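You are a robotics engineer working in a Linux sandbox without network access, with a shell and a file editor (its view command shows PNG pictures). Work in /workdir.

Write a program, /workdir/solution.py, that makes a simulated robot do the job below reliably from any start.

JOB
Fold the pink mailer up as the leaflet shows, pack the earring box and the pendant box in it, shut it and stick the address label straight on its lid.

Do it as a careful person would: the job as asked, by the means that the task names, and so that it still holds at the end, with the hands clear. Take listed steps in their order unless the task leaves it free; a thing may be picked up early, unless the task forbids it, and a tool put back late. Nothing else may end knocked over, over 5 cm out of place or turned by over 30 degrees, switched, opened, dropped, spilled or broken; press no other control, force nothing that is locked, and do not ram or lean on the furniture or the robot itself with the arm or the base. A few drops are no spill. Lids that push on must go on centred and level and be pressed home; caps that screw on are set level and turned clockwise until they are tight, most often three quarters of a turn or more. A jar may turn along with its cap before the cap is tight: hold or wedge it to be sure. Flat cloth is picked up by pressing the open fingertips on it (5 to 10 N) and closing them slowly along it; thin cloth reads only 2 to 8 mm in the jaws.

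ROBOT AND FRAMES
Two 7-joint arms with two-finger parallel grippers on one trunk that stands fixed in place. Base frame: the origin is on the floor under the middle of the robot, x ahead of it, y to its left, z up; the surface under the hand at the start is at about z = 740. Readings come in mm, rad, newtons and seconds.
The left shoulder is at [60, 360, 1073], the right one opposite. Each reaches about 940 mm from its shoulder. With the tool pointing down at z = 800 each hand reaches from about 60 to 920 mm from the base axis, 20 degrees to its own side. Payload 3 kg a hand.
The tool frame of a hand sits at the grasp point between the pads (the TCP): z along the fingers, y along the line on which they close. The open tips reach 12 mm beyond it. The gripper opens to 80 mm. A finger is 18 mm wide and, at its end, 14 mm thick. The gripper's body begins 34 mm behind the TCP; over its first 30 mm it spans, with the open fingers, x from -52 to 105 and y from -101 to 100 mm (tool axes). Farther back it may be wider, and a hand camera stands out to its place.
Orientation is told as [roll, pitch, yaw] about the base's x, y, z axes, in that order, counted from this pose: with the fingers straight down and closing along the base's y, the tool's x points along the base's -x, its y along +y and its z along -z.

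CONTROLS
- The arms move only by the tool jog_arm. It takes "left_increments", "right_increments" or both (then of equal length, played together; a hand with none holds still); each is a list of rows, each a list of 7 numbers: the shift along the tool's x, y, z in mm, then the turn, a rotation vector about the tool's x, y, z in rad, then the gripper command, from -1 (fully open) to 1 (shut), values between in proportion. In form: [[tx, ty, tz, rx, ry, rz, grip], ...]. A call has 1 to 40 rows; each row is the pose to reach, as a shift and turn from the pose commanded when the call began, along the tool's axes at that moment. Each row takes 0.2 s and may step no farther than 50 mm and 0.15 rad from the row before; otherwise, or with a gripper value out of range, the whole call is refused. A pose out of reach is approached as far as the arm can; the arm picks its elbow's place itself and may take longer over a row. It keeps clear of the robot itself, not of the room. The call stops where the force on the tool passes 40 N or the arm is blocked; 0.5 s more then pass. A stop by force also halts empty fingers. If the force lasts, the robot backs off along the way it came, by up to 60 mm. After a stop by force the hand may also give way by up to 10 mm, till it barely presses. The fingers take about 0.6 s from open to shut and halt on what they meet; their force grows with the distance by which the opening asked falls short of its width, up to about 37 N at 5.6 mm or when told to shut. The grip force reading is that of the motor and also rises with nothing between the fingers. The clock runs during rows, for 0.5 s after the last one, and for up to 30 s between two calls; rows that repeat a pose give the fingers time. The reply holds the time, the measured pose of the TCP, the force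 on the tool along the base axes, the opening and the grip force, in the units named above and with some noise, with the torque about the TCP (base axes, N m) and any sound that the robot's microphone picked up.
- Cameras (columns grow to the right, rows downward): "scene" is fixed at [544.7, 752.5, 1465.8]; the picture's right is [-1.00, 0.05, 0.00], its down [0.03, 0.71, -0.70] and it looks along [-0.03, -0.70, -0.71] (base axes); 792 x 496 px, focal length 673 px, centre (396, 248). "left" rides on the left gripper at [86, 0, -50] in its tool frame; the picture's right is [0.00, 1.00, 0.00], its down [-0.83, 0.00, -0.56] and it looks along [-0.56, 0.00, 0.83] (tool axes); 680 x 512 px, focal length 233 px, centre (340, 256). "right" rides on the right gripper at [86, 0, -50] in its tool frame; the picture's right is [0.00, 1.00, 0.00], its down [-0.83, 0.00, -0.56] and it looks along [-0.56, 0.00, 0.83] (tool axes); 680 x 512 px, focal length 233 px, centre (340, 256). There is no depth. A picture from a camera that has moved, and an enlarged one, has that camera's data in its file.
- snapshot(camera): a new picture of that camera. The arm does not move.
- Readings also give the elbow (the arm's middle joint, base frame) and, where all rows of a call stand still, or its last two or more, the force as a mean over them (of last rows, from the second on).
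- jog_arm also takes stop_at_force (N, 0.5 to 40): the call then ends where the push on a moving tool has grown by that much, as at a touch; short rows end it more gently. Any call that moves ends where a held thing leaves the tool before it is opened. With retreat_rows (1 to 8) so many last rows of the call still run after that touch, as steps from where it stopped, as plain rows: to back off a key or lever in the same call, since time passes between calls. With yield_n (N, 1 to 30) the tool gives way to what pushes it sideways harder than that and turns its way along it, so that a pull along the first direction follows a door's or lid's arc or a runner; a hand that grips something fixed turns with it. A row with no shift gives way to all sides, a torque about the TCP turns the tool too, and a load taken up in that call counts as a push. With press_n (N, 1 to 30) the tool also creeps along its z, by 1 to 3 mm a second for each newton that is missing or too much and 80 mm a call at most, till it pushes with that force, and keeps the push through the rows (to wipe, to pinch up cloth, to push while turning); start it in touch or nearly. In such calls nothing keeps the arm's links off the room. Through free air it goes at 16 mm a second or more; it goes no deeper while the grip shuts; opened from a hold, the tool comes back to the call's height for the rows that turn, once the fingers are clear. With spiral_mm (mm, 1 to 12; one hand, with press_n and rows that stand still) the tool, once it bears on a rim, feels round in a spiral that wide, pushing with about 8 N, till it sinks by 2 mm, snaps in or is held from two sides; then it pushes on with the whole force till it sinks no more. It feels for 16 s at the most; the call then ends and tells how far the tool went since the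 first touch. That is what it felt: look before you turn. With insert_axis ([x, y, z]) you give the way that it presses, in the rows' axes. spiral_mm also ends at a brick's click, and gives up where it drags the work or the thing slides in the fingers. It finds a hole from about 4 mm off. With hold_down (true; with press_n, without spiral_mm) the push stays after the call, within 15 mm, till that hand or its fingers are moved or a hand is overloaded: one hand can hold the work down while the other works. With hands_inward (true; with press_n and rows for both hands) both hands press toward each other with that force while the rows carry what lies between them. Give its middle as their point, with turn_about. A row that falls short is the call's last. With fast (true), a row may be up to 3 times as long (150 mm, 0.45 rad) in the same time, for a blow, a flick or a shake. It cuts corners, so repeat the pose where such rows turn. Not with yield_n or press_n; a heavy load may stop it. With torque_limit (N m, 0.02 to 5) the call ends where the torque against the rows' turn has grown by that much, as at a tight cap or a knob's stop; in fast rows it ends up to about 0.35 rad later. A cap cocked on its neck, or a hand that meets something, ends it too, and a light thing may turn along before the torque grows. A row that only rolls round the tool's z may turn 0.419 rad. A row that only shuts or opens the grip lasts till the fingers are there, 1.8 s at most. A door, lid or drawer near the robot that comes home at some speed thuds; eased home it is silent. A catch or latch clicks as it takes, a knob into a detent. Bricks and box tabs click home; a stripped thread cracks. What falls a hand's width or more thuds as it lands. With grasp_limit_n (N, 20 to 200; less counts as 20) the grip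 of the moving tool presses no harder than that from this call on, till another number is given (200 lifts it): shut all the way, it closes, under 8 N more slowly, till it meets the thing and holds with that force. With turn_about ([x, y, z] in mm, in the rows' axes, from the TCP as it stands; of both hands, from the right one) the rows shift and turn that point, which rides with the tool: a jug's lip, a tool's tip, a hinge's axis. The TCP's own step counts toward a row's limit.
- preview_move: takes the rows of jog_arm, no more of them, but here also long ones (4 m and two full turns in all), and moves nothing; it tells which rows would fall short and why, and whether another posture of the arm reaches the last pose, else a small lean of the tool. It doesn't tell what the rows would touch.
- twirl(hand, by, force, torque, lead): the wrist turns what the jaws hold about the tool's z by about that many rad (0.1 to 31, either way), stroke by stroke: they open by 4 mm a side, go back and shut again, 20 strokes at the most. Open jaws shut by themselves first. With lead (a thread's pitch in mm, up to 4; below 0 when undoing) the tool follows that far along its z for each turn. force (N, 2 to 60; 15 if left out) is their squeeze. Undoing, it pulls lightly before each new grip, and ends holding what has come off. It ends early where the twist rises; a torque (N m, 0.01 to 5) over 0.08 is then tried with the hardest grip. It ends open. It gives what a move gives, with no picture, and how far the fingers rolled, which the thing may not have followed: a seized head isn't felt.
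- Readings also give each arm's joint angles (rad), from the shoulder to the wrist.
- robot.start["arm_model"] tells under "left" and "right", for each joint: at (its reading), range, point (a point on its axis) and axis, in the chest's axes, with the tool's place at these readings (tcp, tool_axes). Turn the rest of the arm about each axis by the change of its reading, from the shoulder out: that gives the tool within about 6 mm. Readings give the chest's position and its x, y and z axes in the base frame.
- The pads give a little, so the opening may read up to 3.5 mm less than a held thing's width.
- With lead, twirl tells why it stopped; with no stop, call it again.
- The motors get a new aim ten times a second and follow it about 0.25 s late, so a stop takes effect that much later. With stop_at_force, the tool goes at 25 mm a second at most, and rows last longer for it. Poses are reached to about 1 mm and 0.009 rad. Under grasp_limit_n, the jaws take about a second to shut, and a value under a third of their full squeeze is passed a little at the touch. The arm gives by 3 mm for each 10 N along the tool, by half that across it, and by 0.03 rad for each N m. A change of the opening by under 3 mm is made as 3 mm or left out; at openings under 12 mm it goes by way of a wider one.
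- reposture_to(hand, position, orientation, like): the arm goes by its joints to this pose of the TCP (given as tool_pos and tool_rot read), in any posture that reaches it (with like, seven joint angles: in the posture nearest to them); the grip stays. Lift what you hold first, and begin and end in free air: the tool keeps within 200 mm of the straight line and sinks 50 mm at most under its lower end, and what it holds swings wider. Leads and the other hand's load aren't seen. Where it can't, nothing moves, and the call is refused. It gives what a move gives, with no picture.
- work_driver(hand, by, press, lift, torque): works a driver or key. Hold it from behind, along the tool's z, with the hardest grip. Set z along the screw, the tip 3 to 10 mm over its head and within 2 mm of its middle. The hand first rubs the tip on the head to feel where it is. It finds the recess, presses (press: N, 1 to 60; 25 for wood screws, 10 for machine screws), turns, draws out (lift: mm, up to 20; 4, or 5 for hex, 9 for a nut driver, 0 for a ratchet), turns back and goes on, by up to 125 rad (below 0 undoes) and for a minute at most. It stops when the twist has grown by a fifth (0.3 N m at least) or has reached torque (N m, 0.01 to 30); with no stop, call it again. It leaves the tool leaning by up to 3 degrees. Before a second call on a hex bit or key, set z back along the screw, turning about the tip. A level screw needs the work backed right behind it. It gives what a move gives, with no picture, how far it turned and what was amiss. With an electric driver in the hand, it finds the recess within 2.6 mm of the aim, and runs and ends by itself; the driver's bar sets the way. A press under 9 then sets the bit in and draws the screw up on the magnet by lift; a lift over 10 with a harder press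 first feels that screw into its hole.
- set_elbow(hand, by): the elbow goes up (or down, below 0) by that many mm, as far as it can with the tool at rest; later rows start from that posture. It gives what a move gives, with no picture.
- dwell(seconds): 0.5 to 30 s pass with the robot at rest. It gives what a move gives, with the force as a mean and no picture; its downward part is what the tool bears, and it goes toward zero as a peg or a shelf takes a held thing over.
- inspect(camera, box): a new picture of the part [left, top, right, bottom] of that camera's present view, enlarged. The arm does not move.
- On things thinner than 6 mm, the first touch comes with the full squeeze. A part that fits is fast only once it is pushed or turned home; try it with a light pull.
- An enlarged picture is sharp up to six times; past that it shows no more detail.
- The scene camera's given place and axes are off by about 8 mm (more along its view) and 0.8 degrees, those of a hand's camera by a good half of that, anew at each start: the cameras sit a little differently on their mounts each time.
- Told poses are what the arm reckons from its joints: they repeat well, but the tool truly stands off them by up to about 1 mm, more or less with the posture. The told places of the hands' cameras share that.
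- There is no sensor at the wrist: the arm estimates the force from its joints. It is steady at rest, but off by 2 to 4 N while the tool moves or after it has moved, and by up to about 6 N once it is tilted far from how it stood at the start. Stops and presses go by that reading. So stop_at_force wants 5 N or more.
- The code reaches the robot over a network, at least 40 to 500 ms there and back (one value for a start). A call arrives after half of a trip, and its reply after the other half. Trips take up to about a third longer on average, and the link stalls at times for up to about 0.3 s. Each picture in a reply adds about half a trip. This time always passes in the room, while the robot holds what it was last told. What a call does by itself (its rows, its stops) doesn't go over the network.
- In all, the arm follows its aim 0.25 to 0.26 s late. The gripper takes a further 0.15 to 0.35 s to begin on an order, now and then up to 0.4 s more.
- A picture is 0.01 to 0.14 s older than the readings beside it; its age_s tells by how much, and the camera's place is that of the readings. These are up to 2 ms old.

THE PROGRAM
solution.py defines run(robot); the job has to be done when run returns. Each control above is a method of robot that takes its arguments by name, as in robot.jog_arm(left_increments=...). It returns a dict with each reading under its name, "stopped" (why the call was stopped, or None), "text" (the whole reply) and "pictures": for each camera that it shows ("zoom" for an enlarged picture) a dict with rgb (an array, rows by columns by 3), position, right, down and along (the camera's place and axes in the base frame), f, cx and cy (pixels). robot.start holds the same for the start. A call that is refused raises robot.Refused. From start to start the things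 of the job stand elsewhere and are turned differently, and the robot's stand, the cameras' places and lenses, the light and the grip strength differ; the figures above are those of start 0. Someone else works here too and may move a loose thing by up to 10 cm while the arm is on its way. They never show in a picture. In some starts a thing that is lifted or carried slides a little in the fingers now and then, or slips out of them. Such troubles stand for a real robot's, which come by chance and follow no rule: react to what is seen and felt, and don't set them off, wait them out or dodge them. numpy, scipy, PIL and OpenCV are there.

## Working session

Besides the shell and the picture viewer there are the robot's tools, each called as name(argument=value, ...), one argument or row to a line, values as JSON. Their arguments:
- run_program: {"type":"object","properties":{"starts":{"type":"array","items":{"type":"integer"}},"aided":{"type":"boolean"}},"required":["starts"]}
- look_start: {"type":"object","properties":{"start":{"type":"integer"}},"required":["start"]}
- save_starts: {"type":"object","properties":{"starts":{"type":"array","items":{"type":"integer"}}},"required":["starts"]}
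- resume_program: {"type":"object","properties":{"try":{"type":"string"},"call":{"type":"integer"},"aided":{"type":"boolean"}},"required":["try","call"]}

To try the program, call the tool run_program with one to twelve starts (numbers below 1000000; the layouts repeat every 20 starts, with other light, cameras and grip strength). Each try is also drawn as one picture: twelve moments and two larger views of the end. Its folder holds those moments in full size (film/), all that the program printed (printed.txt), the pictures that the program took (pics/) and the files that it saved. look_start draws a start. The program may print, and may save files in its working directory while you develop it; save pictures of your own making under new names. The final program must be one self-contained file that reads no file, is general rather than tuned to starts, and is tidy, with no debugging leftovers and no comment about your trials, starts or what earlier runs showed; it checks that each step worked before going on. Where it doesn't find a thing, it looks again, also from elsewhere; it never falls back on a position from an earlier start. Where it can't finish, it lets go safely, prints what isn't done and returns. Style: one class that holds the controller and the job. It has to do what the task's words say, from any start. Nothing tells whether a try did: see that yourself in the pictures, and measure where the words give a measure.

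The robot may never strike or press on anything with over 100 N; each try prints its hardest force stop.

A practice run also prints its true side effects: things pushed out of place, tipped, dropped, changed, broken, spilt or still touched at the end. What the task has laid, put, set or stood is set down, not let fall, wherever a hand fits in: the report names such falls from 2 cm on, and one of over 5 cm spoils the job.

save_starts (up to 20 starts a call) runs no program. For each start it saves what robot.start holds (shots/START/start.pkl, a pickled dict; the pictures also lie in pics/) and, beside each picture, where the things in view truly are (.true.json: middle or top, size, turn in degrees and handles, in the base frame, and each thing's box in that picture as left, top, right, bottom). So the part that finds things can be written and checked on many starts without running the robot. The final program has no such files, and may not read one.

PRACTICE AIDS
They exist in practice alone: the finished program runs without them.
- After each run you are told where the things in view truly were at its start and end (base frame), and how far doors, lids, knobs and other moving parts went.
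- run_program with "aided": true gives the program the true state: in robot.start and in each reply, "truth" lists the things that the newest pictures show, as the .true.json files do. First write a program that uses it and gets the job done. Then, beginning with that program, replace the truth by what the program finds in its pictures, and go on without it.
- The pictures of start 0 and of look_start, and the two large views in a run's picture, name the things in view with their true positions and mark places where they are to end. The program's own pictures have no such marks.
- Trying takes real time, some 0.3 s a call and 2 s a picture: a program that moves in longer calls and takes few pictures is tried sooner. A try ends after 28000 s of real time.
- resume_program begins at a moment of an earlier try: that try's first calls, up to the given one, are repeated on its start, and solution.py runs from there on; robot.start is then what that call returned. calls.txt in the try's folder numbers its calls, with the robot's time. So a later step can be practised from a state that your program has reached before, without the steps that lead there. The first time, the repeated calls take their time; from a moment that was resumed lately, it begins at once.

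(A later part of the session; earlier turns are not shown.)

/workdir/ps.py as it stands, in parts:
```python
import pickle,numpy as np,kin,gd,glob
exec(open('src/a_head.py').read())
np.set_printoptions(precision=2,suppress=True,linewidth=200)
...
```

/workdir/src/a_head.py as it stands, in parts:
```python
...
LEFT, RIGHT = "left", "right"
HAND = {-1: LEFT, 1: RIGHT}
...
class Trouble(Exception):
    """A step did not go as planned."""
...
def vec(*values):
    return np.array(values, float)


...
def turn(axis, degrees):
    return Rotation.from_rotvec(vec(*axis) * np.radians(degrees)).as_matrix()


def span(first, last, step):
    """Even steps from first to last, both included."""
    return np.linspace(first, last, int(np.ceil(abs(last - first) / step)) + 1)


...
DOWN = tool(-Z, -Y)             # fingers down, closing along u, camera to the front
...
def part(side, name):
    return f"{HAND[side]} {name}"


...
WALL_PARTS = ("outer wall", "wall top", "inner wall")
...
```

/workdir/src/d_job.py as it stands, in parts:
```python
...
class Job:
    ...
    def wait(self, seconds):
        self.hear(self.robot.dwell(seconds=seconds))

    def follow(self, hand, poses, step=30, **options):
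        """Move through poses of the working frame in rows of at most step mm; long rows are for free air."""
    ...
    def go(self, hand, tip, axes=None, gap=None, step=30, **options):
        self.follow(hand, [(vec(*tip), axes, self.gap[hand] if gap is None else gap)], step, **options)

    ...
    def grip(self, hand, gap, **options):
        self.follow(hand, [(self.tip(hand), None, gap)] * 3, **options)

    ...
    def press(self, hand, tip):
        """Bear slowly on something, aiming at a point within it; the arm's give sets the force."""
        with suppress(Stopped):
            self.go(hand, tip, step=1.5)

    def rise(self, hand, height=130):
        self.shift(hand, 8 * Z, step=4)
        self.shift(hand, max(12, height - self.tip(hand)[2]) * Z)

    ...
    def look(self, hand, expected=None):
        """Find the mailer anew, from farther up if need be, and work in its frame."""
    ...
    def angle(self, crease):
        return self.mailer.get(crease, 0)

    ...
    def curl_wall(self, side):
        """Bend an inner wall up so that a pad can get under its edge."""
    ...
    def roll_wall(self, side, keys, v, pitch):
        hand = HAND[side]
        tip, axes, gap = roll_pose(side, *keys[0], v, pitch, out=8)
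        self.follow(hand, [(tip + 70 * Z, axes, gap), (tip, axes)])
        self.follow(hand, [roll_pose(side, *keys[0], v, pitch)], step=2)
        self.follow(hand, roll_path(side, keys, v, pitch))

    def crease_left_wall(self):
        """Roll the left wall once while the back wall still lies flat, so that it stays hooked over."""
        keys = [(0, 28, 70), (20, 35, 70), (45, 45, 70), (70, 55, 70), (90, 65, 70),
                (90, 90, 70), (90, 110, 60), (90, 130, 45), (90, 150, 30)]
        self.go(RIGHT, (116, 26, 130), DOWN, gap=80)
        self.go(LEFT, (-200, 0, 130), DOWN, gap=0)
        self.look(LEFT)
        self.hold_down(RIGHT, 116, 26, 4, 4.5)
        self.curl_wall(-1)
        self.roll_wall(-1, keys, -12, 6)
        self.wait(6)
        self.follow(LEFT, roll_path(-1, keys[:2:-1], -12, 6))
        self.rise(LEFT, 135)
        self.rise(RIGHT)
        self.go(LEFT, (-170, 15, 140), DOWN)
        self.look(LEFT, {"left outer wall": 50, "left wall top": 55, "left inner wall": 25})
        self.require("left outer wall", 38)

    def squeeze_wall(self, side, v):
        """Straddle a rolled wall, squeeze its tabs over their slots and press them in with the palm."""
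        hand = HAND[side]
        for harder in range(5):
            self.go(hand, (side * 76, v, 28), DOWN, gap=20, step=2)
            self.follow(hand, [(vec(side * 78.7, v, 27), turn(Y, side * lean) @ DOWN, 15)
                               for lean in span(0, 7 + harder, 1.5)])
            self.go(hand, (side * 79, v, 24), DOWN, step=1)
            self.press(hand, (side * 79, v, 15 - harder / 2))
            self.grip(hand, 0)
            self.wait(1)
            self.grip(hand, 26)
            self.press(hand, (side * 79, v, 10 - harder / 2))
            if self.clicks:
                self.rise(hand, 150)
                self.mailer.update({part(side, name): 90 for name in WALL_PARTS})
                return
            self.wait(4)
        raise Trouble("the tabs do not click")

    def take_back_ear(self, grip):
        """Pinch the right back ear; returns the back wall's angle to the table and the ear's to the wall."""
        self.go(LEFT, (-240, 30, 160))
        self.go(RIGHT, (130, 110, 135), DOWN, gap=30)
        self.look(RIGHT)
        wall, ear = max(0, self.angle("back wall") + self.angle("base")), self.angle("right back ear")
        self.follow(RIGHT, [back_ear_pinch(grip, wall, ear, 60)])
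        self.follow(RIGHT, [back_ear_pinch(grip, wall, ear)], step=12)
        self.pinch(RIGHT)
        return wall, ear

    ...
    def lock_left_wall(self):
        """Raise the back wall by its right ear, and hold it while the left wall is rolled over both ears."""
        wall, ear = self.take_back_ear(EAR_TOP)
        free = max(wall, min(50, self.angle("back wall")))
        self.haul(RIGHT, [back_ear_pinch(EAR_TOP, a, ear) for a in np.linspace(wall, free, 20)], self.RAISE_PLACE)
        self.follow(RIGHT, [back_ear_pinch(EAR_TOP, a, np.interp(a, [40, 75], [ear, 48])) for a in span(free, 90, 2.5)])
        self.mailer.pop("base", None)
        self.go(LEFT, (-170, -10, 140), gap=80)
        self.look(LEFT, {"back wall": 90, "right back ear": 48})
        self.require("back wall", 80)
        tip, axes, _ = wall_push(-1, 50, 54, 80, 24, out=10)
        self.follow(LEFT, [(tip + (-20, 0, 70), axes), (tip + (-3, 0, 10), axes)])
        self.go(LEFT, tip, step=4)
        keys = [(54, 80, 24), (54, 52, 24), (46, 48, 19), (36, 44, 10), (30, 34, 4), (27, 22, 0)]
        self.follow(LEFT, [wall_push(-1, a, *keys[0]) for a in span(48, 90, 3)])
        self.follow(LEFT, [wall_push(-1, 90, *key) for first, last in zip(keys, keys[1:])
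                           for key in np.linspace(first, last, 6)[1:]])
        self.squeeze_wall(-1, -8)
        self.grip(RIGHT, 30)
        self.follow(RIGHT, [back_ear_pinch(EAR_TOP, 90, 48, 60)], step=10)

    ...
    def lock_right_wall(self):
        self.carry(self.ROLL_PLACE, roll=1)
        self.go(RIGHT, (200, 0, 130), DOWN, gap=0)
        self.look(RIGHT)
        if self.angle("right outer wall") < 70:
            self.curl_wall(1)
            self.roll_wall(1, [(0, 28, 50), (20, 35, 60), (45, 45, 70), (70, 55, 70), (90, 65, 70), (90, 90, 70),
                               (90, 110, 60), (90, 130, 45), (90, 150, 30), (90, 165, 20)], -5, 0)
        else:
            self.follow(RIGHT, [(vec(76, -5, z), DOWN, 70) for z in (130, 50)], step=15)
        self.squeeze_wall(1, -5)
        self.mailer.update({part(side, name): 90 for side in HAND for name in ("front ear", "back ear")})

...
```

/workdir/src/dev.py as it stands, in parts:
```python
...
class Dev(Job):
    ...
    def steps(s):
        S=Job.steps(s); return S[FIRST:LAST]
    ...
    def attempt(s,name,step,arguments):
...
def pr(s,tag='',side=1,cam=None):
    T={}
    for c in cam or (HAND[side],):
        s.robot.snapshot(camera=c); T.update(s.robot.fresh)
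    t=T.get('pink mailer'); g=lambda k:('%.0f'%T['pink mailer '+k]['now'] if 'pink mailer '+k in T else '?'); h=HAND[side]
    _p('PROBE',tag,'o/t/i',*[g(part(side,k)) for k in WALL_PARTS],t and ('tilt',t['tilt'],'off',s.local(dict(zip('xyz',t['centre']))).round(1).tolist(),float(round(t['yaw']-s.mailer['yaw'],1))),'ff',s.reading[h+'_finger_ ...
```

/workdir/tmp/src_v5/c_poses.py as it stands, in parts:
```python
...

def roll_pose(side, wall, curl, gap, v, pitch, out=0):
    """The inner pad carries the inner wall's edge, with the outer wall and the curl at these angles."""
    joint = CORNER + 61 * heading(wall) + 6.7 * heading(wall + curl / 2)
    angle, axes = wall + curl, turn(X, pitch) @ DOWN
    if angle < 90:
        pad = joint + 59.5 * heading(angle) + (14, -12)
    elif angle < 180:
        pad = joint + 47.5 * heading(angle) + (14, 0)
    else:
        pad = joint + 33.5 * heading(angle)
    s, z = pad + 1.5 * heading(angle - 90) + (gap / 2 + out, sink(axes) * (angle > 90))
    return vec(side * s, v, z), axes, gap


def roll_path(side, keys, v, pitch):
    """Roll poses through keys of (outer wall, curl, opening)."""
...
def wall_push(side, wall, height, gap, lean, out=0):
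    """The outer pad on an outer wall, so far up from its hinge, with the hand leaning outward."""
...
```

```bash
cd /workdir && cat > /tmp/ed.py <<'E'
def sub(f,a,b):
    s=open(f).read(); assert s.count(a)==1,(f,a,s.count(a)); open(f,'w').write(s.replace(a,b))
def between(f,a,b,new):
    s=open(f).read(); assert s.count(a)==1,(a,s.count(a)); i=s.index(a); j=s.index(b,i); open(f,'w').write(s[:i]+new+s[j:])
A,B,C,D='src/a_head.py','src/b_vision.py','src/c_poses.py','src/d_job.py'
E
python3 - <<'E'
exec(open('/tmp/ed.py').read())
between(D,'    def squeeze_wall(','    def take_back_ear(','''    def push_wall(self, side):
        """Push a wall that is already hooked over upright, and bring its inner wall down between the fingers."""
        hand, now = HAND[side], min(50, self.angle(part(side, "outer wall")))
        tip, axes, gap = wall_push(side, now, 54, 80, 24, out=10)
        self.follow(hand, [(tip + (side * 20, 0, 70), axes, gap), (tip + (side * 3, 0, 10), axes)])
        self.go(hand, tip, step=4)
        keys = [(54, 80, 24), (54, 52, 24), (46, 48, 19), (36, 44, 10), (30, 34, 4), (25, 28, 0)]
        self.follow(hand, [wall_push(side, a, *keys[0]) for a in span(now - 2, 90, 3)])
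        self.follow(hand, [wall_push(side, 90, *key) for first, last in zip(keys, keys[1:])
                           for key in np.linspace(first, last, 6)[1:]])

    def squeeze_wall(self, side, v):
        """Squeeze a rolled wall low down till its tabs are over their slots, and press them in with the palm.

        Leaning the hand outward lifts an inner wall whose edge is wedged on the floor.
        """
        hand = HAND[side]
        for lean in (0, 4, 8, 12):
            self.go(hand, (side * 72, v, 22), DOWN, gap=28, step=2)
            self.follow(hand, [(vec(side * (85 - gap / 2), v, 22), turn(Y, side * lean * (28 - gap) / 18) @ DOWN, gap)
                               for gap in span(25, 10, 3)])
            self.grip(hand, 0)
            self.wait(1 + lean / 2)
            self.go(hand, (side * 80, v, 21), DOWN, step=1)
            self.press(hand, (side * 80, v, 15))
            self.grip(hand, 26)
            self.press(hand, (side * 80, v, 10))
            if self.clicks:
                self.rise(hand, 150)
                self.mailer.update({part(side, name): 90 for name in WALL_PARTS})
                return
        raise Trouble("the tabs do not click")

''')
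between(D,'        tip, axes, _ = wall_push(-1, 50','        self.squeeze_wall(-1, -8)','        self.push_wall(-1)\n')
between(D,'        if self.angle("right outer wall") < 70:','        self.squeeze_wall(1, -5)','''        if self.angle("right outer wall") < 25:
            self.curl_wall(1)
            self.roll_wall(1, [(0, 28, 50), *ROLL[1:]], -5, 0)
        else:
            self.push_wall(1)
''')
between(D,'        keys = [(0, 28, 70), (20','        self.go(RIGHT, (116, 26, 130)','')
sub(D,'self.roll_wall(-1, keys, -12, 6)','self.roll_wall(-1, ROLL, -12, 6)')
sub(D,'roll_path(-1, keys[:2:-1], -12, 6)','roll_path(-1, ROLL[:2:-1], -12, 6)')
sub(C,'''def roll_pose(side''','''ROLL = [(0, 28, 70), (20, 35, 70), (45, 45, 70), (70, 55, 70), (90, 65, 70),
        (90, 90, 70), (90, 110, 60), (90, 130, 45), (90, 150, 30)]      # outer wall, curl, opening


def roll_pose(side''')
E
grep -n "def lock_left_wall" -A16 src/d_job.py; grep -h "look.*lock_left_wall\|L#.*lock_left_wall\|L#.*crease_left_wall" runs/08[67]*/log.txt | cut -c1-220 | head -24
```

```text
552:    def lock_left_wall(self):
553-        """Raise the back wall by its right ear, and hold it while the left wall is rolled over both ears."""
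554-        wall, ear = self.take_back_ear(EAR_TOP)
555-        free = max(wall, min(50, self.angle("back wall")))
556-        self.haul(RIGHT, [back_ear_pinch(EAR_TOP, a, ear) for a in np.linspace(wall, free, 20)], self.RAISE_PLACE)
557-        self.follow(RIGHT, [back_ear_pinch(EAR_TOP, a, np.interp(a, [40, 75], [ear, 48])) for a in span(free, 90, 2.5)])
558-        self.mailer.pop("base", None)
559-        self.go(LEFT, (-170, -10, 140), gap=80)
560-        self.look(LEFT, {"back wall": 90, "right back ear": 48})
561-        self.require("back wall", 80)
562-        self.push_wall(-1)
563-        self.squeeze_wall(-1, -8)
564-        self.grip(RIGHT, 30)
565-        self.follow(RIGHT, [back_ear_pinch(EAR_TOP, 90, 48, 60)], step=10)
566-
567-    def hold_left_wall(self):
568-        if self.gap[LEFT] == 0:
 L#164 crease_left_wall:1029 l sh0.91 (433.5,-3.6,-84.1)±0.2 err[ 1.5 -0.6 -0.1] tilt0
 L#176 curl_wall:1012,crease_left_wall:1031 l sh0.87 (434.0,-3.9,-84.1)±0.2 err[ 1.  -0.9 -0.1] tilt0 lwt*=24±4/25 liw*=4±4/4
 L#189 crease_left_wall:1038 l sh0.95 (434.4,-3.2,-84.4)±0.3 err[ 1.4 -0.2 -0.4] tilt0 lfe=90±2/86 low*=49±0/49 lwt*=57±6/56 liw*=27±9/24
 L#208 take_back_ear:1064,lock_left_wall:1085 r sh0.90 (434.0,-3.8,-84.2)±0.2 err[-6.  -1.8 -0.2] tilt27 lfe=90±3/86 low=43±3/48 liw=27±3/24
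 L#216 lock_left_wall:1091 l sh0.91 (519.7,27.9,-81.2)±0.3 err[ 2.7 -3.1 -0.2] tilt1 bw*=88±0/90 rbe*=52±4/47
 L#238 lock_left_wall:1104 r sh0.82 (516.0,25.9,-78.0)±0.2 err[ 1.  -0.1 -0. ] tilt0 rbe*=66±0/?
 L#164 crease_left_wall:1029 l sh0.91 (430.0,-3.6,-83.5)±0.2 err[ 0.  -0.6  0.5] tilt0
 L#176 curl_wall:1012,crease_left_wall:1031 l sh0.88 (430.9,-3.8,-83.4)±0.2 err[-0.1 -0.8  0.6] tilt0 lwt*=23±4/23 liw*=4±5/4
 L#189 crease_left_wall:1038 l sh0.76 (430.6,-3.1,-83.6)±0.3 err[-0.4 -0.1  0.4] tilt0 fw=89±2/86 low*=49±0/50 lwt*=54±6/48 liw*=25±8/33
 L#208 take_back_ear:1064,lock_left_wall:1085 r sh0.90 (431.4,-1.8,-83.2)±0.3 err[-4.6 -0.8 -0.2] tilt26 low=44±3/48 lwt=54±3/47 liw=26±3/32
 L#216 lock_left_wall:1091 l sh0.91 (515.7,28.1,-79.6)±0.2 err[ 0.7 -0.9 -0.6] tilt0 bw*=89±0/89 lwt=54±2/47 liw=26±2/32 rbe*=51±5/48
 L#237 lock_left_wall:1104 r sh0.87 (514.1,28.9,-77.9)±0.3 err[1.1 0.9 0.1] tilt0 lbe=86±3/90 lwt=91±2/88 rbe*=66±1/?
 L#164 crease_left_wall:1029 l sh0.89 (426.6,-2.2,-83.6)±0.2 err[-0.4 -0.2  0.4] tilt0
 L#177 curl_wall:1012,crease_left_wall:1031 l sh0.87 (428.2,-3.0,-83.4)±0.3 err[ 0.2 -1.   0.6] tilt0 lwt*=22±4/22 liw*=6±5/7
 L#190 crease_left_wall:1038 l sh0.94 (427.9,-2.0,-83.7)±0.3 err[-0.1  0.   0.3] tilt0 low*=49±0/50 lwt*=57±6/54 liw*=24±7/27
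 L#209 take_back_ear:1064,lock_left_wall:1085 r sh0.94 (427.0,-3.0,-83.2)±0.2 err[-6.  -1.  -0.2] tilt25 low=44±3/49 lwt=57±3/54
 L#217 lock_left_wall:1091 l sh0.89 (517.4,29.1,-81.2)±0.2 err[ 1.4 -1.9 -0.2] tilt0 bw*=88±0/89 rbe*=52±5/46
 L#236 lock_left_wall:1104 r sh0.86 (516.7,29.7,-80.1)±0.2 err[ 0.7  0.7 -0.1] tilt0 lbe=87±3/90 lwt=91±2/88 rbe*=66±0/?
 L#166 crease_left_wall:1029 l sh0.95 (429.7,-3.5,-83.7)±0.2 err[ 0.7 -0.5  0.3] tilt0 lbe=111±3/88
 L#178 curl_wall:1012,crease_left_wall:1031 l sh0.57 (430.5,-3.9,-83.6)±0.3 err[ 0.5 -0.9  0.4] tilt0 lwt*=60±12/24 liw*=5±12/4
 L#191 crease_left_wall:1038 l sh0.93 (430.6,-3.4,-83.8)±0.3 err[-0.4 -0.4  0.2] tilt0 lbe=111±3/88 low*=49±0/50 lwt*=55±6/53 liw*=27±9/30
 L#210 take_back_ear:1064,lock_left_wall:1085 r sh0.81 (432.2,-1.7,-84.1)±0.2 err[-5.8 -0.7 -0.1] tilt27 low=44±3/48
 L#218 lock_left_wall:1091 l sh0.90 (518.3,28.8,-81.1)±0.2 err[ 1.3 -2.2 -0.1] tilt1 bw*=88±0/89 rbe*=52±5/47
 L#239 lock_left_wall:1104 r sh0.88 (514.6,27.4,-77.8)±0.3 err[0.6 0.4 0.2] tilt0 lbe=111±3/90 lwt=91±2/88 rbe*=66±0/?
```

```bash
cd /workdir && cat > /tmp/x.py <<'E'
def exp(self):
    def sq(side,v):
        if self.failures==0: raise Trouble('forced')
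        pr(self,'before'); Job.squeeze_wall(self,side,v); pr(self,'after')
    Dev.squeeze_wall=staticmethod(sq)
    S=Job.steps(self)
    for i in (11,12): self.attempt(*S[i])
E
./mk2 x 90_1009 11
```

```text
resume 090_start1009 call 261
```

resume_program(
  try="090_start1009",
  call=261,
  aided=true,
)

```text
start 1009: the program ran to its end; ended at 645 s after 83 calls; force stops 0; side effects: none; picture: runs/095_start1009/film.png
truly, at the start (base frame, mm): pink mailer middle [504.0, 39.0, 741.0], turned -77.0 degrees; earring box middle [487.0, 335.0, 760.0], turned -87.0 degrees; pink mailer inside top [508.0, 40.0, 743.0], turned -77.0 degrees; pendant box middle [597.0, 341.0, 760.0], turned -87.0 degrees; address label middle [493.0, -330.0, 815.0], turned -68.0 degrees; label feeder middle [532.0, -314.0, 777.0], turned -68.0 degrees; pink mailer right inner wall middle [545.0, -138.0, 741.0], turned to 0.0 degrees (shut 90.0, open 0.0); pink mailer right wall top middle [537.0, -105.0, 741.0], turned to 0.0 degrees (shut 90.0, open 0.0); pink mailer right outer wall middle [529.0, -72.0, 741.0], turned to -0.0 degrees (shut 90.0, open 0.0); pink mailer right back ear middle [608.0, -44.0, 741.0], turned to 0.0 degrees (shut 90.0, open 0.0); pink mailer right front ear middle [446.0, -81.0, 741.0], turned to -0.0 degrees (shut 90.0, open 0.0); order board middle [547.0, 338.0, 745.0], turned -87.0 degrees; pink mailer right lid wing middle [689.0, -15.0, 741.0], turned to 0.0 degrees (shut 90.0, open 0.0); pink mailer left inner wall middle [463.0, 215.0, 741.0], turned to 0.0 degrees (shut 90.0, open 0.0); pink mailer back wall middle [586.0, 58.0, 741.0], turned to -0.0 degrees (shut 90.0, open 0.0); pink mailer left wall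 top middle [471.0, 183.0, 741.0], turned to 0.0 degrees (shut 90.0, open 0.0)
truly, at the end (base frame, mm): pink mailer middle [519.0, 32.0, 741.0], turned -90.0 degrees; earring box middle [487.0, 335.0, 760.0], turned -87.0 degrees; pink mailer inside top [523.0, 32.0, 743.0], turned -90.0 degrees; pendant box middle [597.0, 341.0, 760.0], turned -87.0 degrees; address label middle [493.0, -330.0, 815.0], turned -68.0 degrees; pink mailer left wall top middle [518.0, 112.0, 802.0], turned to 92.3 degrees (shut 90.0, open 0.0); pink mailer left front ear middle [487.0, 112.0, 771.0], turned to 89.5 degrees (shut 90.0, open 0.0); pink mailer left lid wing middle [573.0, 127.0, 855.0], turned to 0.2 degrees (shut 90.0, open 0.0); pink mailer left outer wall middle [518.0, 115.0, 772.0], turned to 89.5 degrees (shut 90.0, open 0.0); pink mailer left inner wall middle [518.0, 108.0, 772.0], turned to 87.0 degrees (shut 90.0, open 0.0); pink mailer front wall middle [464.0, 31.0, 772.0], turned to 89.4 degrees (shut 90.0, open 0.0); pink mailer lid middle [574.0, 32.0, 855.0], turned to 0.1 degrees (shut 90.0, open 0.0); pink mailer tuck flap middle [574.0, 32.0, 934.0], turned to 0.0 degrees (shut 90.0, open 0.0); pink mailer back wall middle [573.0, 32.0, 772.0], turned to 89.4 degrees (shut 90.0, open 0.0); pink mailer right wall top middle [519.0, -48.0, 803.0], turned to 89.2 degrees (shut 90.0, open 0.0); pink mailer right inner wall middle [519.0, -45.0, 773.0], turned to 90.1 degrees (shut 90.0, open 0.0)
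truly, parts that move: pink mailer right inner wall turns from 90 (shut) to 0 (open) degrees: 0 at the start, 0 to 105.2 on the way, 90.1 at the end; pink mailer right wall top turns from 90 (shut) to 0 (open) degrees: 0 at the start, -0.1 to 99.4 on the way, 89.2 at the end; pink mailer right outer wall turns from 90 (shut) to 0 (open) degrees: -0 at the start, -0 to 90.4 on the way, 89.5 at the end; pink mailer right back ear turns from 90 (shut) to 0 (open) degrees: 0 at the start, 0 to 144.3 on the way, 89.5 at the end; pink mailer right front ear turns from 90 (shut) to 0 (open) degrees: -0 at the start, -28.8 to 147.3 on the way, 89.5 at the end; pink mailer right lid wing turns from 90 (shut) to 0 (open) degrees: 0 at the start, 0 to 0.6 on the way, 0.5 at the end; pink mailer left inner wall turns from 90 (shut) to 0 (open) degrees: 0 at the start, 0 to 99 on the way, 87 at the end; pink mailer back wall turns from 90 (shut) to 0 (open) degrees: -0 at the start, -0 to 89.4 on the way, 89.4 at the end
Could not lock the right wall: forced
```

```bash
cd /workdir && cut -c1-210 runs/095_start1009/log.txt | sed -n '/PRINT/,$p'
```

```text
PRINT Could not lock the right wall: forced
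RECOVER 279
 m#283 let_go:660,recover:642,recover:1457 l[-77.4 -38.6  36.7] e[-0.  -0.8 -0.1] a0.3 F[0 1 1] g25.4 oF[-1  0  2] q7:0.48 
 m#284 let_go:662,recover:642,recover:1457 l[-77.2 -42.4  51.2] e[-0.5  0.3 -1. ] a0.4 F[-1  0 -1] g25.4 oF[ 0 -1  1] q4:0.46 
 m#285 let_go:663,recover:642,recover:1457 l[-76.3 -55.3  99.5] e[-0.7  0.4 -0.8] a0.3 F[-1  1  0] g25.4 oF[-1 -1  1] q4:0.27 
 m#286 let_go:660,recover:642,recover:1457 r[73.8 -5.3 37.1] e[ 0.4  0.3 -0.2] a0.1 F[-1 -1  1] g35.7 oF[-1  1  0] q7:0.50 
 m#287 let_go:662,recover:642,recover:1457 r[74.  -5.2 52.1] e[ 0.5 -0.1 -0.7] a0.0 F[-1  0 -3] g35.8 oF[-1  1  0] q7:0.53 
 m#288 let_go:663,recover:642,recover:1457 r[ 74.3  -5.1 102.1] e[ 0.1  0.5 -0.7] a0.0 F[ 0  0 -1] g35.8 oF[-1  1  0] q7:0.62 
 m#289 let_go:666,recover:642,recover:1457 l[-76.3 -55.3 107.5] e[-0.5 -0.4 -1.6] a0.4 F[ 0  1 -1] g25.4 oF[ 0  0 -1] q4:0.25 
 m#290 let_go:666,recover:642,recover:1457 l[-76.3 -55.3 240. ] e[ 0.  -0.2 -0.9] a0.3 F[ 0  1 -2] g25.4 oF[-1  0 -2] q4:0.24 
 m#291 park:792,let_go:668,recover:642,recover:1457 l[-244.4  -45.5  260. ] e[-0.8  0.4 -0.3] a0.2 F[-1  0  0] g80.0 oF[-1 -1 -2] q4:0.48 
 m#293 let_go:666,recover:642,recover:1457 r[ 74.3  -5.1 110.1] e[ 0.3  0.5 -0.7] a0.0 F[-1  0 -1] g35.5 oF[ 1 -1  0] q7:0.64 
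 m#295 settle:762,let_go:666,recover:642,recover:1457 r[ 74.3  -5.1 240. ] e[-1.  -1.   0.8] a0.1 F[-1  1  0] g35.5 oF[ 0  1 -2] q4:0.80 
 m#295 let_go:666,recover:642,recover:1457 r[ 74.3  -5.1 240. ] e[-1.  -1.   0.8] a0.1 F[-1  1  0] g35.5 oF[ 0  1 -2] q4:0.80 
 m#297 settle:762,park:792,let_go:668,recover:642,recover:1457 r[391.9 129.8 260. ] e[-0.1  0.7  0.7] a0.3 F[ 0 -1  0] g79.8 oF[ 1  1 -1] q4:0.48 
 m#297 park:792,let_go:668,recover:642,recover:1457 r[391.9 129.8 260. ] e[-0.1  0.7  0.7] a0.3 F[ 0 -1  0] g79.8 oF[ 1  1 -1] q4:0.48 
 L#302 recover:647,recover:1457 r sh0.57 (462.3,92.4,-104.7)±0.2 err[ 1.3  0.4 -0.7] tilt0 row*=52±1/? rwt*=32±12/57 riw*=3±12/?
 L#302 recover:647,recover:1457 r sh0.57 (462.3,92.3,-104.7)±0.2 err[ 1.3  0.3 -0.7] tilt0 row*=52±1/? rwt*=32±12/57 riw*=3±12/?
 m#303 park:792,hold_left_wall:1139,carry:1150,lock_right_wall:1175 l[-234.4  -43.   260. ] e[ 0.1 -0.1 -0.1] a0.3 F[0 0 0] g80.0 oF[ 0 -1  0] q4:0.48 
 m#304 hold_left_wall:1140,carry:1150,lock_right_wall:1175 l[-150.  -30.  130.] e[0.3 0.2 0.1] a0.2 F[1 0 0] g80.0 oF[ 1 -1 -1] q4:0.40 
 L#306 hold_left_wall:1141,carry:1150,lock_right_wall:1175 l sh0.89 (462.5,91.8,-104.4)±0.2 err[ 1.5 -0.2 -0.4] tilt0
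 m#307 hold_left_wall:1142,carry:1150,lock_right_wall:1175 l[-79.7 -38.  100. ] e[ 0.6 -0.4  0.1] a0.3 F[-1  1  0] g29.8 oF[ 0 -1 -1] q4:0.28 
 m#308 hold_left_wall:1143,carry:1150,lock_right_wall:1175 l[-79.7 -46.   68. ] e[-0.1 -0.6  0.3] a0.3 F[0 1 1] g29.8 oF[ 0  0 -1] q4:0.35 
 m#309 hold_left_wall:1144,carry:1150,lock_right_wall:1175 l[-79.7 -38.   38. ] e[-0.  -0.5  0. ] a0.2 F[ 0  0 -1] g29.8 oF[ 0 -1 -1] q6:0.37 
 m#310 pinch:775,hold_left_wall:1145,carry:1150,lock_right_wall:1175 l[-79.7 -38.   38. ] e[0.3 0.5 0.1] a0.1 F[-1  1  0] g9.6 oF[ 0 -1 -1] q6:0.37 
 m#311 hold_left_wall:1146,carry:1150,lock_right_wall:1175 l[-79.7 -38.   35.5] e[0.4 0.6 2.4] a0.3 F[-2 -1  6] g9.6 oF[ 0  0 -1] q6:0.35 
 m#312 haul:813,carry:1153,lock_right_wall:1175 l[-68.1 -36.6  38. ] e[ 0.5 -0.3  0. ] a0.3 F[0 0 0] g9.6 oF[ 1  0 -2] q6:0.39 
 m#313 carry:1154,lock_right_wall:1175 l[-79.7 -38.   35.5] e[0.4 0.5 2.1] a0.4 F[-2  1  4] g9.6 oF[ 1 -1 -1] q6:0.41 
 m#314 lock_right_wall:1176 r[200.   0. 130.] e[ 0.  -0.8 -0.2] a0.2 F[0 0 0] g0.0 oF[-2 -3 10] q4:0.40 
 L#316 lock_right_wall:1177 r sh0.53 (460.2,81.6,-104.4)±0.3 err[2.2 0.6 0.6] tilt0 lbe=83±3/90 rwt=32±3/57 riw=3±3/22
 m#317 push_wall:1069,lock_right_wall:1182 r[ 99.3 -10.   65.1] e[ 0.5 -0.4  0.3] a0.2 F[1 0 0] g79.7 oF[-2  0  5] q6:0.33 
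 m#318 push_wall:1070,lock_right_wall:1182 r[ 96.3 -10.   55.1] e[-0.3 -0.1  0.5] a0.2 F[ 0 -1 -1] g79.7 oF[-2 -2 10] q6:0.32 
 m#319 push_wall:1072,lock_right_wall:1182 r[ 48.  -10.   71.8] e[ 0.9  0.6 -0.2] a0.3 F[5 0 0] g80.0 oF[-3 -2  4] q6:0.43 
 STOP 320 jog_arm stopped in row 25 (right hand): the held thing left the tool; the commanded pose is now the measured one | follow:1471,push_wall:1073,lock_right_wall:1182,attempt:633
 m#321 push_wall:1073,lock_right_wall:1182 r[ 70.5 -10.   26.5] e[-0.1  0.7  0.4] a0.3 F[2 0 1] g28.2 oF[-2  0  0] q4:0.75 
PROBE before o/t/i 90 99 54 ('tilt', 0, 'off', [0.1, -2.2, 2.0], -0.6) ff 2.0
 m#323 squeeze_wall:1083,sq:1522,lock_right_wall:1183 r[72. -5. 22.] e[-1.2 -0.4  0.3] a0.2 F[ 1 -3  2] g27.8 oF[0 2 0] q4:0.80 
 STOP 324 jog_arm stopped in row 6 (right hand): the held thing left the tool; the commanded pose is now the measured one | follow:1471,squeeze_wall:1084,sq:1522,lock_right_wall:1183
 HEARD 325 jog_arm heard: click, click
 m#325 squeeze_wall:1084,sq:1522,lock_right_wall:1183 r[80. -5. 22.] e[-0.1  0.3  0.5] a0.1 F[-1  0 -1] g10.6 oF[0 0 1] q4:0.77  heard: click, click
 m#326 squeeze_wall:1086,sq:1522,lock_right_wall:1183 r[80. -5. 22.] e[ 0.   0.4 -0.1] a0.0 F[ 0  0 -1] g9.3 oF[-1  0  1] q4:0.77 
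 m#328 squeeze_wall:1088,sq:1522,lock_right_wall:1183 r[80. -5. 21.] e[-0.1  0.3  0.7] a0.1 F[0 0 0] g9.3 oF[-1  0  1] q4:0.77 
 m#329 press:782,squeeze_wall:1089,sq:1522,lock_right_wall:1183 r[80. -5. 15.] e[-0.3  0.5  6.6] a0.1 F[ 4 -2 13] g9.3 oF[-2  1  0] q4:0.77 
 m#330 squeeze_wall:1090,sq:1522,lock_right_wall:1183 r[80. -5. 15.] e[-0.1  0.3  6.6] a0.1 F[ 0  0 -2] g26.4 oF[1 0 0] q4:0.77 
 m#331 press:782,squeeze_wall:1091,sq:1522,lock_right_wall:1183 r[80. -5. 10.] e[-1.9  0.7  8. ] a0.7 F[ 5 -3 18] g26.4 oF[ 0 -1  1] q4:0.77 
 m#332 squeeze_wall:1093,sq:1522,lock_right_wall:1183 r[80. -5. 18.] e[0.1 0.2 0.2] a0.1 F[ 0 -1  0] g26.4 oF[1 0 1] q4:0.77 
 m#333 squeeze_wall:1093,sq:1522,lock_right_wall:1183 r[ 80.  -5. 150.] e[ 0.3 -0.5  0.3] a0.1 F[ 0  0 -2] g26.4 oF[1 0 0] q4:0.73 
PROBE after o/t/i ? 89 ? ('tilt', 0, 'off', [0.1, -2.2, 2.0], 0.4) ff 0.0
=== 12 set the tray square #334 t=631
 m#335 set_square:1187 r[280. -40. 200.] e[ 0.5 -0.6  0.3] a0.3 F[ 0 -1 -1] g26.4 oF[ 1  1 -1] q4:0.18 
 m#336 haul:813,carry:1153,set_square:1188 l[-32.7  14.2  38. ] e[-1.5 -0.5  1.3] a0.4 F[-1 -1  0] g9.4 oF[-1  0 -1] q4:0.58 
 m#337 carry:1154,set_square:1188 l[-79.7 -38.   35.5] e[-2.1  0.4  2.1] a0.3 F[0 0 1] g9.4 oF[-1  0 -1] q4:0.58 
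 m#338 set_square:1189 l[-79.7 -38.   35.5] e[-2.1  0.4  2.1] a0.3 F[0 0 1] g29.4 oF[-1  0 -1] q4:0.58 
 m#339 set_square:1190 l[-79.7 -38.   43.5] e[-2.1  0.4  1.4] a0.4 F[ 0 -1 -1] g29.4 oF[-1  0 -1] q4:0.57 
 m#341 settle:762,set_square:1190 l[-79.7 -38.  130. ] e[ 0.2  0.1 -0.1] a0.4 F[-1 -1  0] g29.4 oF[-1  0  0] q4:0.48 
 m#341 set_square:1190 l[-79.7 -38.  130. ] e[ 0.2  0.1 -0.1] a0.4 F[-1 -1  0] g29.4 oF[-1  0  0] q4:0.48 
 m#342 set_square:1191 l[-120.  -70.  130.] e[ 0.9 -0.5 -0.4] a0.6 F[ 0  0 -1] g79.8 oF[-1  0 -1] q4:0.45 
 L#344 set_square:1192 l sh0.90 (520.0,31.8,-89.9)±0.2 err[ 1.  -0.2  0.1] tilt0 fw*=89±0/89 bw*=88±1/89 l*=3±2/0
mounts {'left': array([ 1.2, -4.3,  2.2,  0.8,  0.1, -0.3]), 'right': array([ 1.1,  0.3,  1.3,  0.6, -0.2, -0.4])} t=645
```

```bash
cd /workdir && python3 - <<'E'
exec(open('/tmp/ed.py').read())
sub(D,'''        self.go(RIGHT, (200, 0, 130), DOWN, gap=0)
        self.look(RIGHT)
        if self.angle("right outer wall") < 25:
''','''        self.go(RIGHT, (200, 0, 130), DOWN, gap=0)
        self.look(RIGHT, {part(1, name): self.angle(part(1, name)) for name in WALL_PARTS if self.failures})
        if self.angle("right outer wall") < 25:
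''')
E
./mk2
```

```text
(no output)
```

run_program(
  starts=[2010,2011,2012,2013,2014,2015,2016,2017,2018,2019],
  aided=true,
)

```text
start 2010: the program ran to its end; ended at 1069 s after 542 calls; force stops 0; side effects: none; picture: runs/096_start2010/film.png
truly, at the start (base frame, mm): pink mailer middle [487.0, -14.0, 741.0], turned -85.0 degrees; earring box middle [505.0, 306.0, 760.0], turned -78.0 degrees; pink mailer inside top [491.0, -14.0, 743.0], turned -85.0 degrees; pendant box middle [613.0, 329.0, 760.0], turned -78.0 degrees; address label middle [524.0, -294.0, 815.0], turned -103.0 degrees; order board middle [564.0, 319.0, 745.0], turned -78.0 degrees; pink mailer left inner wall middle [472.0, 167.0, 741.0], turned to 0.0 degrees (shut 90.0, open 0.0); label feeder middle [566.0, -303.0, 777.0], turned -103.0 degrees; pink mailer right inner wall middle [503.0, -194.0, 741.0], turned to 0.0 degrees (shut 90.0, open 0.0); pink mailer right wall top middle [500.0, -161.0, 741.0], turned to 0.0 degrees (shut 90.0, open 0.0); pink mailer right outer wall middle [497.0, -127.0, 741.0], turned to -0.0 degrees (shut 90.0, open 0.0); pink mailer left wall top middle [475.0, 133.0, 741.0], turned to 0.0 degrees (shut 90.0, open 0.0); pink mailer right back ear middle [579.0, -110.0, 741.0], turned to 0.0 degrees (shut 90.0, open 0.0); pink mailer right front ear middle [413.0, -124.0, 741.0], turned to -0.0 degrees (shut 90.0, open 0.0); pink mailer left outer wall middle [478.0, 100.0, 741.0], turned to -0.0 degrees (shut 90.0, open 0.0); pink mailer left back ear middle [562.0, 96.0, 741.0], turned to 0.0 degrees (shut 90.0, open 0.0)
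truly, at the end (base frame, mm): address label middle [517.0, 12.0, 802.0], turned -90.0 degrees; label feeder middle [566.0, -303.0, 777.0], turned -103.0 degrees; order board middle [564.0, 319.0, 745.0], turned -78.0 degrees; pink mailer left wall top middle [520.0, 114.0, 803.0], turned to 87.9 degrees (shut 90.0, open 0.0); pink mailer left outer wall middle [520.0, 117.0, 772.0], turned to 89.5 degrees (shut 90.0, open 0.0); pink mailer left inner wall middle [520.0, 110.0, 773.0], turned to 91.4 degrees (shut 90.0, open 0.0); pink mailer right wall top middle [520.0, -47.0, 803.0], turned to 88.7 degrees (shut 90.0, open 0.0); pink mailer lid middle [521.0, 34.0, 800.0], turned to 91.5 degrees (shut 90.0, open 0.0); pink mailer right outer wall middle [520.0, -50.0, 772.0], turned to 89.5 degrees (shut 90.0, open 0.0); pink mailer right inner wall middle [520.0, -43.0, 773.0], turned to 90.6 degrees (shut 90.0, open 0.0); pink mailer right lid wing middle [521.0, -38.0, 778.0], turned to 91.4 degrees (shut 90.0, open 0.0); pink mailer front wall middle [466.0, 34.0, 772.0], turned to 89.4 degrees (shut 90.0, open 0.0); pink mailer back wall middle [573.0, 33.0, 772.0], turned to 91.0 degrees (shut 90.0, open 0.0)
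truly, parts that move: pink mailer left inner wall turns from 90 (shut) to 0 (open) degrees: 0 at the start, 0 to 105 on the way, 91.4 at the end; pink mailer right inner wall turns from 90 (shut) to 0 (open) degrees: 0 at the start, 0 to 108 on the way, 90.6 at the end; pink mailer right wall top turns from 90 (shut) to 0 (open) degrees: 0 at the start, -0.2 to 99.5 on the way, 88.7 at the end; pink mailer right outer wall turns from 90 (shut) to 0 (open) degrees: -0 at the start, -0 to 90.4 on the way, 89.5 at the end; pink mailer left wall top turns from 90 (shut) to 0 (open) degrees: 0 at the start, -0.1 to 98.5 on the way, 87.9 at the end; pink mailer right back ear turns from 90 (shut) to 0 (open) degrees: 0 at the start, 0 to 143.7 on the way, 89.5 at the end; pink mailer right front ear turns from 90 (shut) to 0 (open) degrees: -0 at the start, -26.8 to 147.7 on the way, 89.5 at the end; pink mailer left outer wall turns from 90 (shut) to 0 (open) degrees: -0 at the start, -0 to 90.4 on the way, 89.5 at the end
Could not pack the pendant box: the pendant box is not between the fingers
The mailer is folded, packed, shut and labelled.

start 2011: the program ran to its end; ended at 1134 s after 647 calls; force stops 0; side effects: none; picture: runs/096_start2011/film.png
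truly, at the start (base frame, mm): pink mailer middle [511.0, 27.0, 741.0], turned -109.0 degrees; earring box middle [455.0, 313.0, 760.0], turned -75.0 degrees; pink mailer inside top [514.0, 26.0, 743.0], turned -109.0 degrees; pendant box middle [561.0, 342.0, 760.0], turned -75.0 degrees; address label middle [540.0, -343.0, 815.0], turned -75.0 degrees; pink mailer right back ear middle [556.0, -98.0, 741.0], turned to 0.0 degrees (shut 90.0, open 0.0); pink mailer right lid wing middle [639.0, -117.0, 741.0], turned to 0.0 degrees (shut 90.0, open 0.0); pink mailer right outer wall middle [474.0, -81.0, 741.0], turned to -0.0 degrees (shut 90.0, open 0.0); pink mailer right wall top middle [463.0, -113.0, 741.0], turned to 0.0 degrees (shut 90.0, open 0.0); pink mailer back wall middle [591.0, 0.0, 741.0], turned to -0.0 degrees (shut 90.0, open 0.0); pink mailer lid middle [669.0, -27.0, 741.0], turned to -0.0 degrees (shut 90.0, open 0.0); pink mailer right inner wall middle [452.0, -144.0, 741.0], turned to 0.0 degrees (shut 90.0, open 0.0); label feeder middle [582.0, -333.0, 777.0], turned -75.0 degrees; pink mailer tuck flap middle [744.0, -53.0, 741.0], turned to -0.0 degrees (shut 90.0, open 0.0); order board middle [513.0, 329.0, 745.0], turned -75.0 degrees; pink mailer left inner wall middle [569.0, 199.0, 741.0], turned to 0.0 degrees (shut 90.0, open 0.0)
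truly, at the end (base frame, mm): earring box middle [686.0, 56.0, 752.0], turned -93.0 degrees; pink mailer inside top [673.0, 27.0, 743.0], turned -91.0 degrees; pendant box middle [673.0, -6.0, 752.0], turned -87.0 degrees; address label middle [540.0, -343.0, 815.0], turned -75.0 degrees; label feeder middle [582.0, -333.0, 777.0], turned -75.0 degrees; order board middle [513.0, 329.0, 745.0], turned -75.0 degrees; pink mailer left lid wing middle [666.0, 97.0, 815.0], turned to 94.0 degrees (shut 90.0, open 0.0); pink mailer left wall top middle [670.0, 107.0, 803.0], turned to 87.8 degrees (shut 90.0, open 0.0); pink mailer tuck flap middle [610.0, 27.0, 854.0], turned to 54.1 degrees (shut 90.0, open 0.0); pink mailer left outer wall middle [670.0, 110.0, 772.0], turned to 89.6 degrees (shut 90.0, open 0.0); pink mailer left inner wall middle [670.0, 103.0, 773.0], turned to 91.5 degrees (shut 90.0, open 0.0); pink mailer right lid wing middle [664.0, -45.0, 815.0], turned to 90.4 degrees (shut 90.0, open 0.0); pink mailer right wall top middle [668.0, -53.0, 803.0], turned to 89.6 degrees (shut 90.0, open 0.0); pink mailer lid middle [678.0, 27.0, 833.0], turned to 53.7 degrees (shut 90.0, open 0.0); pink mailer front wall middle [615.0, 27.0, 772.0], turned to 90.9 degrees (shut 90.0, open 0.0); pink mailer right outer wall middle [668.0, -57.0, 772.0], turned to 89.6 degrees (shut 90.0, open 0.0)
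truly, parts that move: pink mailer right back ear turns from 90 (shut) to 0 (open) degrees: 0 at the start, 0 to 145.7 on the way, 89.5 at the end; pink mailer right lid wing turns from 90 (shut) to 0 (open) degrees: 0 at the start, 0 to 154.8 on the way, 90.4 at the end; pink mailer right outer wall turns from 90 (shut) to 0 (open) degrees: -0 at the start, -0 to 90.4 on the way, 89.6 at the end; pink mailer right wall top turns from 90 (shut) to 0 (open) degrees: 0 at the start, -0.1 to 99.3 on the way, 89.6 at the end; pink mailer back wall turns from 90 (shut) to 0 (open) degrees: -0 at the start, -0 to 91.3 on the way, 91.2 at the end; pink mailer lid turns from 90 (shut) to 0 (open) degrees: -0 at the start, -1.4 to 86.9 on the way, 53.7 at the end; pink mailer right inner wall turns from 90 (shut) to 0 (open) degrees: 0 at the start, 0 to 99.3 on the way, 89.7 at the end; pink mailer tuck flap turns from 90 (shut) to 0 (open) degrees: -0 at the start, -0 to 93 on the way, 54.1 at the end
Could not shut the lid: the lid stands at 52 degrees
Could not shut the lid: the lid stands at 52 degrees
Could not shut the lid: the lid stands at 52 degrees
Could not shut the lid: the lid stands at 52 degrees
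Not done: shut the lid; stick the label on; press the label down

start 2012: the program ran to its end; ended at 1074 s after 566 calls; force stops 1, the hardest at 40 N; side effects: none; picture: runs/096_start2012/film.png
truly, at the start (base frame, mm): pink mailer middle [473.0, -28.0, 741.0], turned -69.0 degrees; earring box middle [534.0, 352.0, 760.0], turned -114.0 degrees; pink mailer inside top [477.0, -26.0, 743.0], turned -69.0 degrees; pendant box middle [635.0, 307.0, 760.0], turned -114.0 degrees; address label middle [558.0, -312.0, 815.0], turned -65.0 degrees; label feeder middle [597.0, -294.0, 777.0], turned -65.0 degrees; pink mailer left inner wall middle [408.0, 141.0, 741.0], turned to 0.0 degrees (shut 90.0, open 0.0); pink mailer left back ear middle [513.0, 99.0, 741.0], turned to 0.0 degrees (shut 90.0, open 0.0); pink mailer left wall top middle [420.0, 110.0, 741.0], turned to 0.0 degrees (shut 90.0, open 0.0); pink mailer left lid wing middle [595.0, 121.0, 741.0], turned to 0.0 degrees (shut 90.0, open 0.0); pink mailer right inner wall middle [538.0, -197.0, 741.0], turned to 0.0 degrees (shut 90.0, open 0.0); pink mailer left outer wall middle [432.0, 79.0, 741.0], turned to -0.0 degrees (shut 90.0, open 0.0); pink mailer right wall top middle [526.0, -166.0, 741.0], turned to 0.0 degrees (shut 90.0, open 0.0); order board middle [589.0, 328.0, 745.0], turned -114.0 degrees; pink mailer right back ear middle [588.0, -94.0, 741.0], turned to 0.0 degrees (shut 90.0, open 0.0); pink mailer right outer wall middle [514.0, -134.0, 741.0], turned to -0.0 degrees (shut 90.0, open 0.0)
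truly, at the end (base frame, mm): address label middle [520.0, 8.0, 802.0], turned -90.0 degrees; label feeder middle [597.0, -294.0, 777.0], turned -65.0 degrees; order board middle [589.0, 328.0, 745.0], turned -114.0 degrees; pink mailer left wall top middle [522.0, 110.0, 802.0], turned to 90.6 degrees (shut 90.0, open 0.0); pink mailer left outer wall middle [522.0, 113.0, 772.0], turned to 89.5 degrees (shut 90.0, open 0.0); pink mailer left inner wall middle [522.0, 106.0, 772.0], turned to 88.7 degrees (shut 90.0, open 0.0); pink mailer left lid wing middle [523.0, 100.0, 778.0], turned to 93.8 degrees (shut 90.0, open 0.0); pink mailer right wall top middle [522.0, -51.0, 803.0], turned to 88.8 degrees (shut 90.0, open 0.0); pink mailer right outer wall middle [522.0, -54.0, 772.0], turned to 89.5 degrees (shut 90.0, open 0.0); pink mailer lid middle [523.0, 30.0, 800.0], turned to 91.5 degrees (shut 90.0, open 0.0); pink mailer right inner wall middle [522.0, -47.0, 773.0], turned to 90.5 degrees (shut 90.0, open 0.0); pink mailer right lid wing middle [523.0, -42.0, 778.0], turned to 90.3 degrees (shut 90.0, open 0.0); pink mailer front wall middle [468.0, 29.0, 772.0], turned to 89.4 degrees (shut 90.0, open 0.0); pink mailer back wall middle [575.0, 30.0, 772.0], turned to 91.0 degrees (shut 90.0, open 0.0); black jar lid middle [660.0, 590.0, 747.0], turned 90.0 degrees
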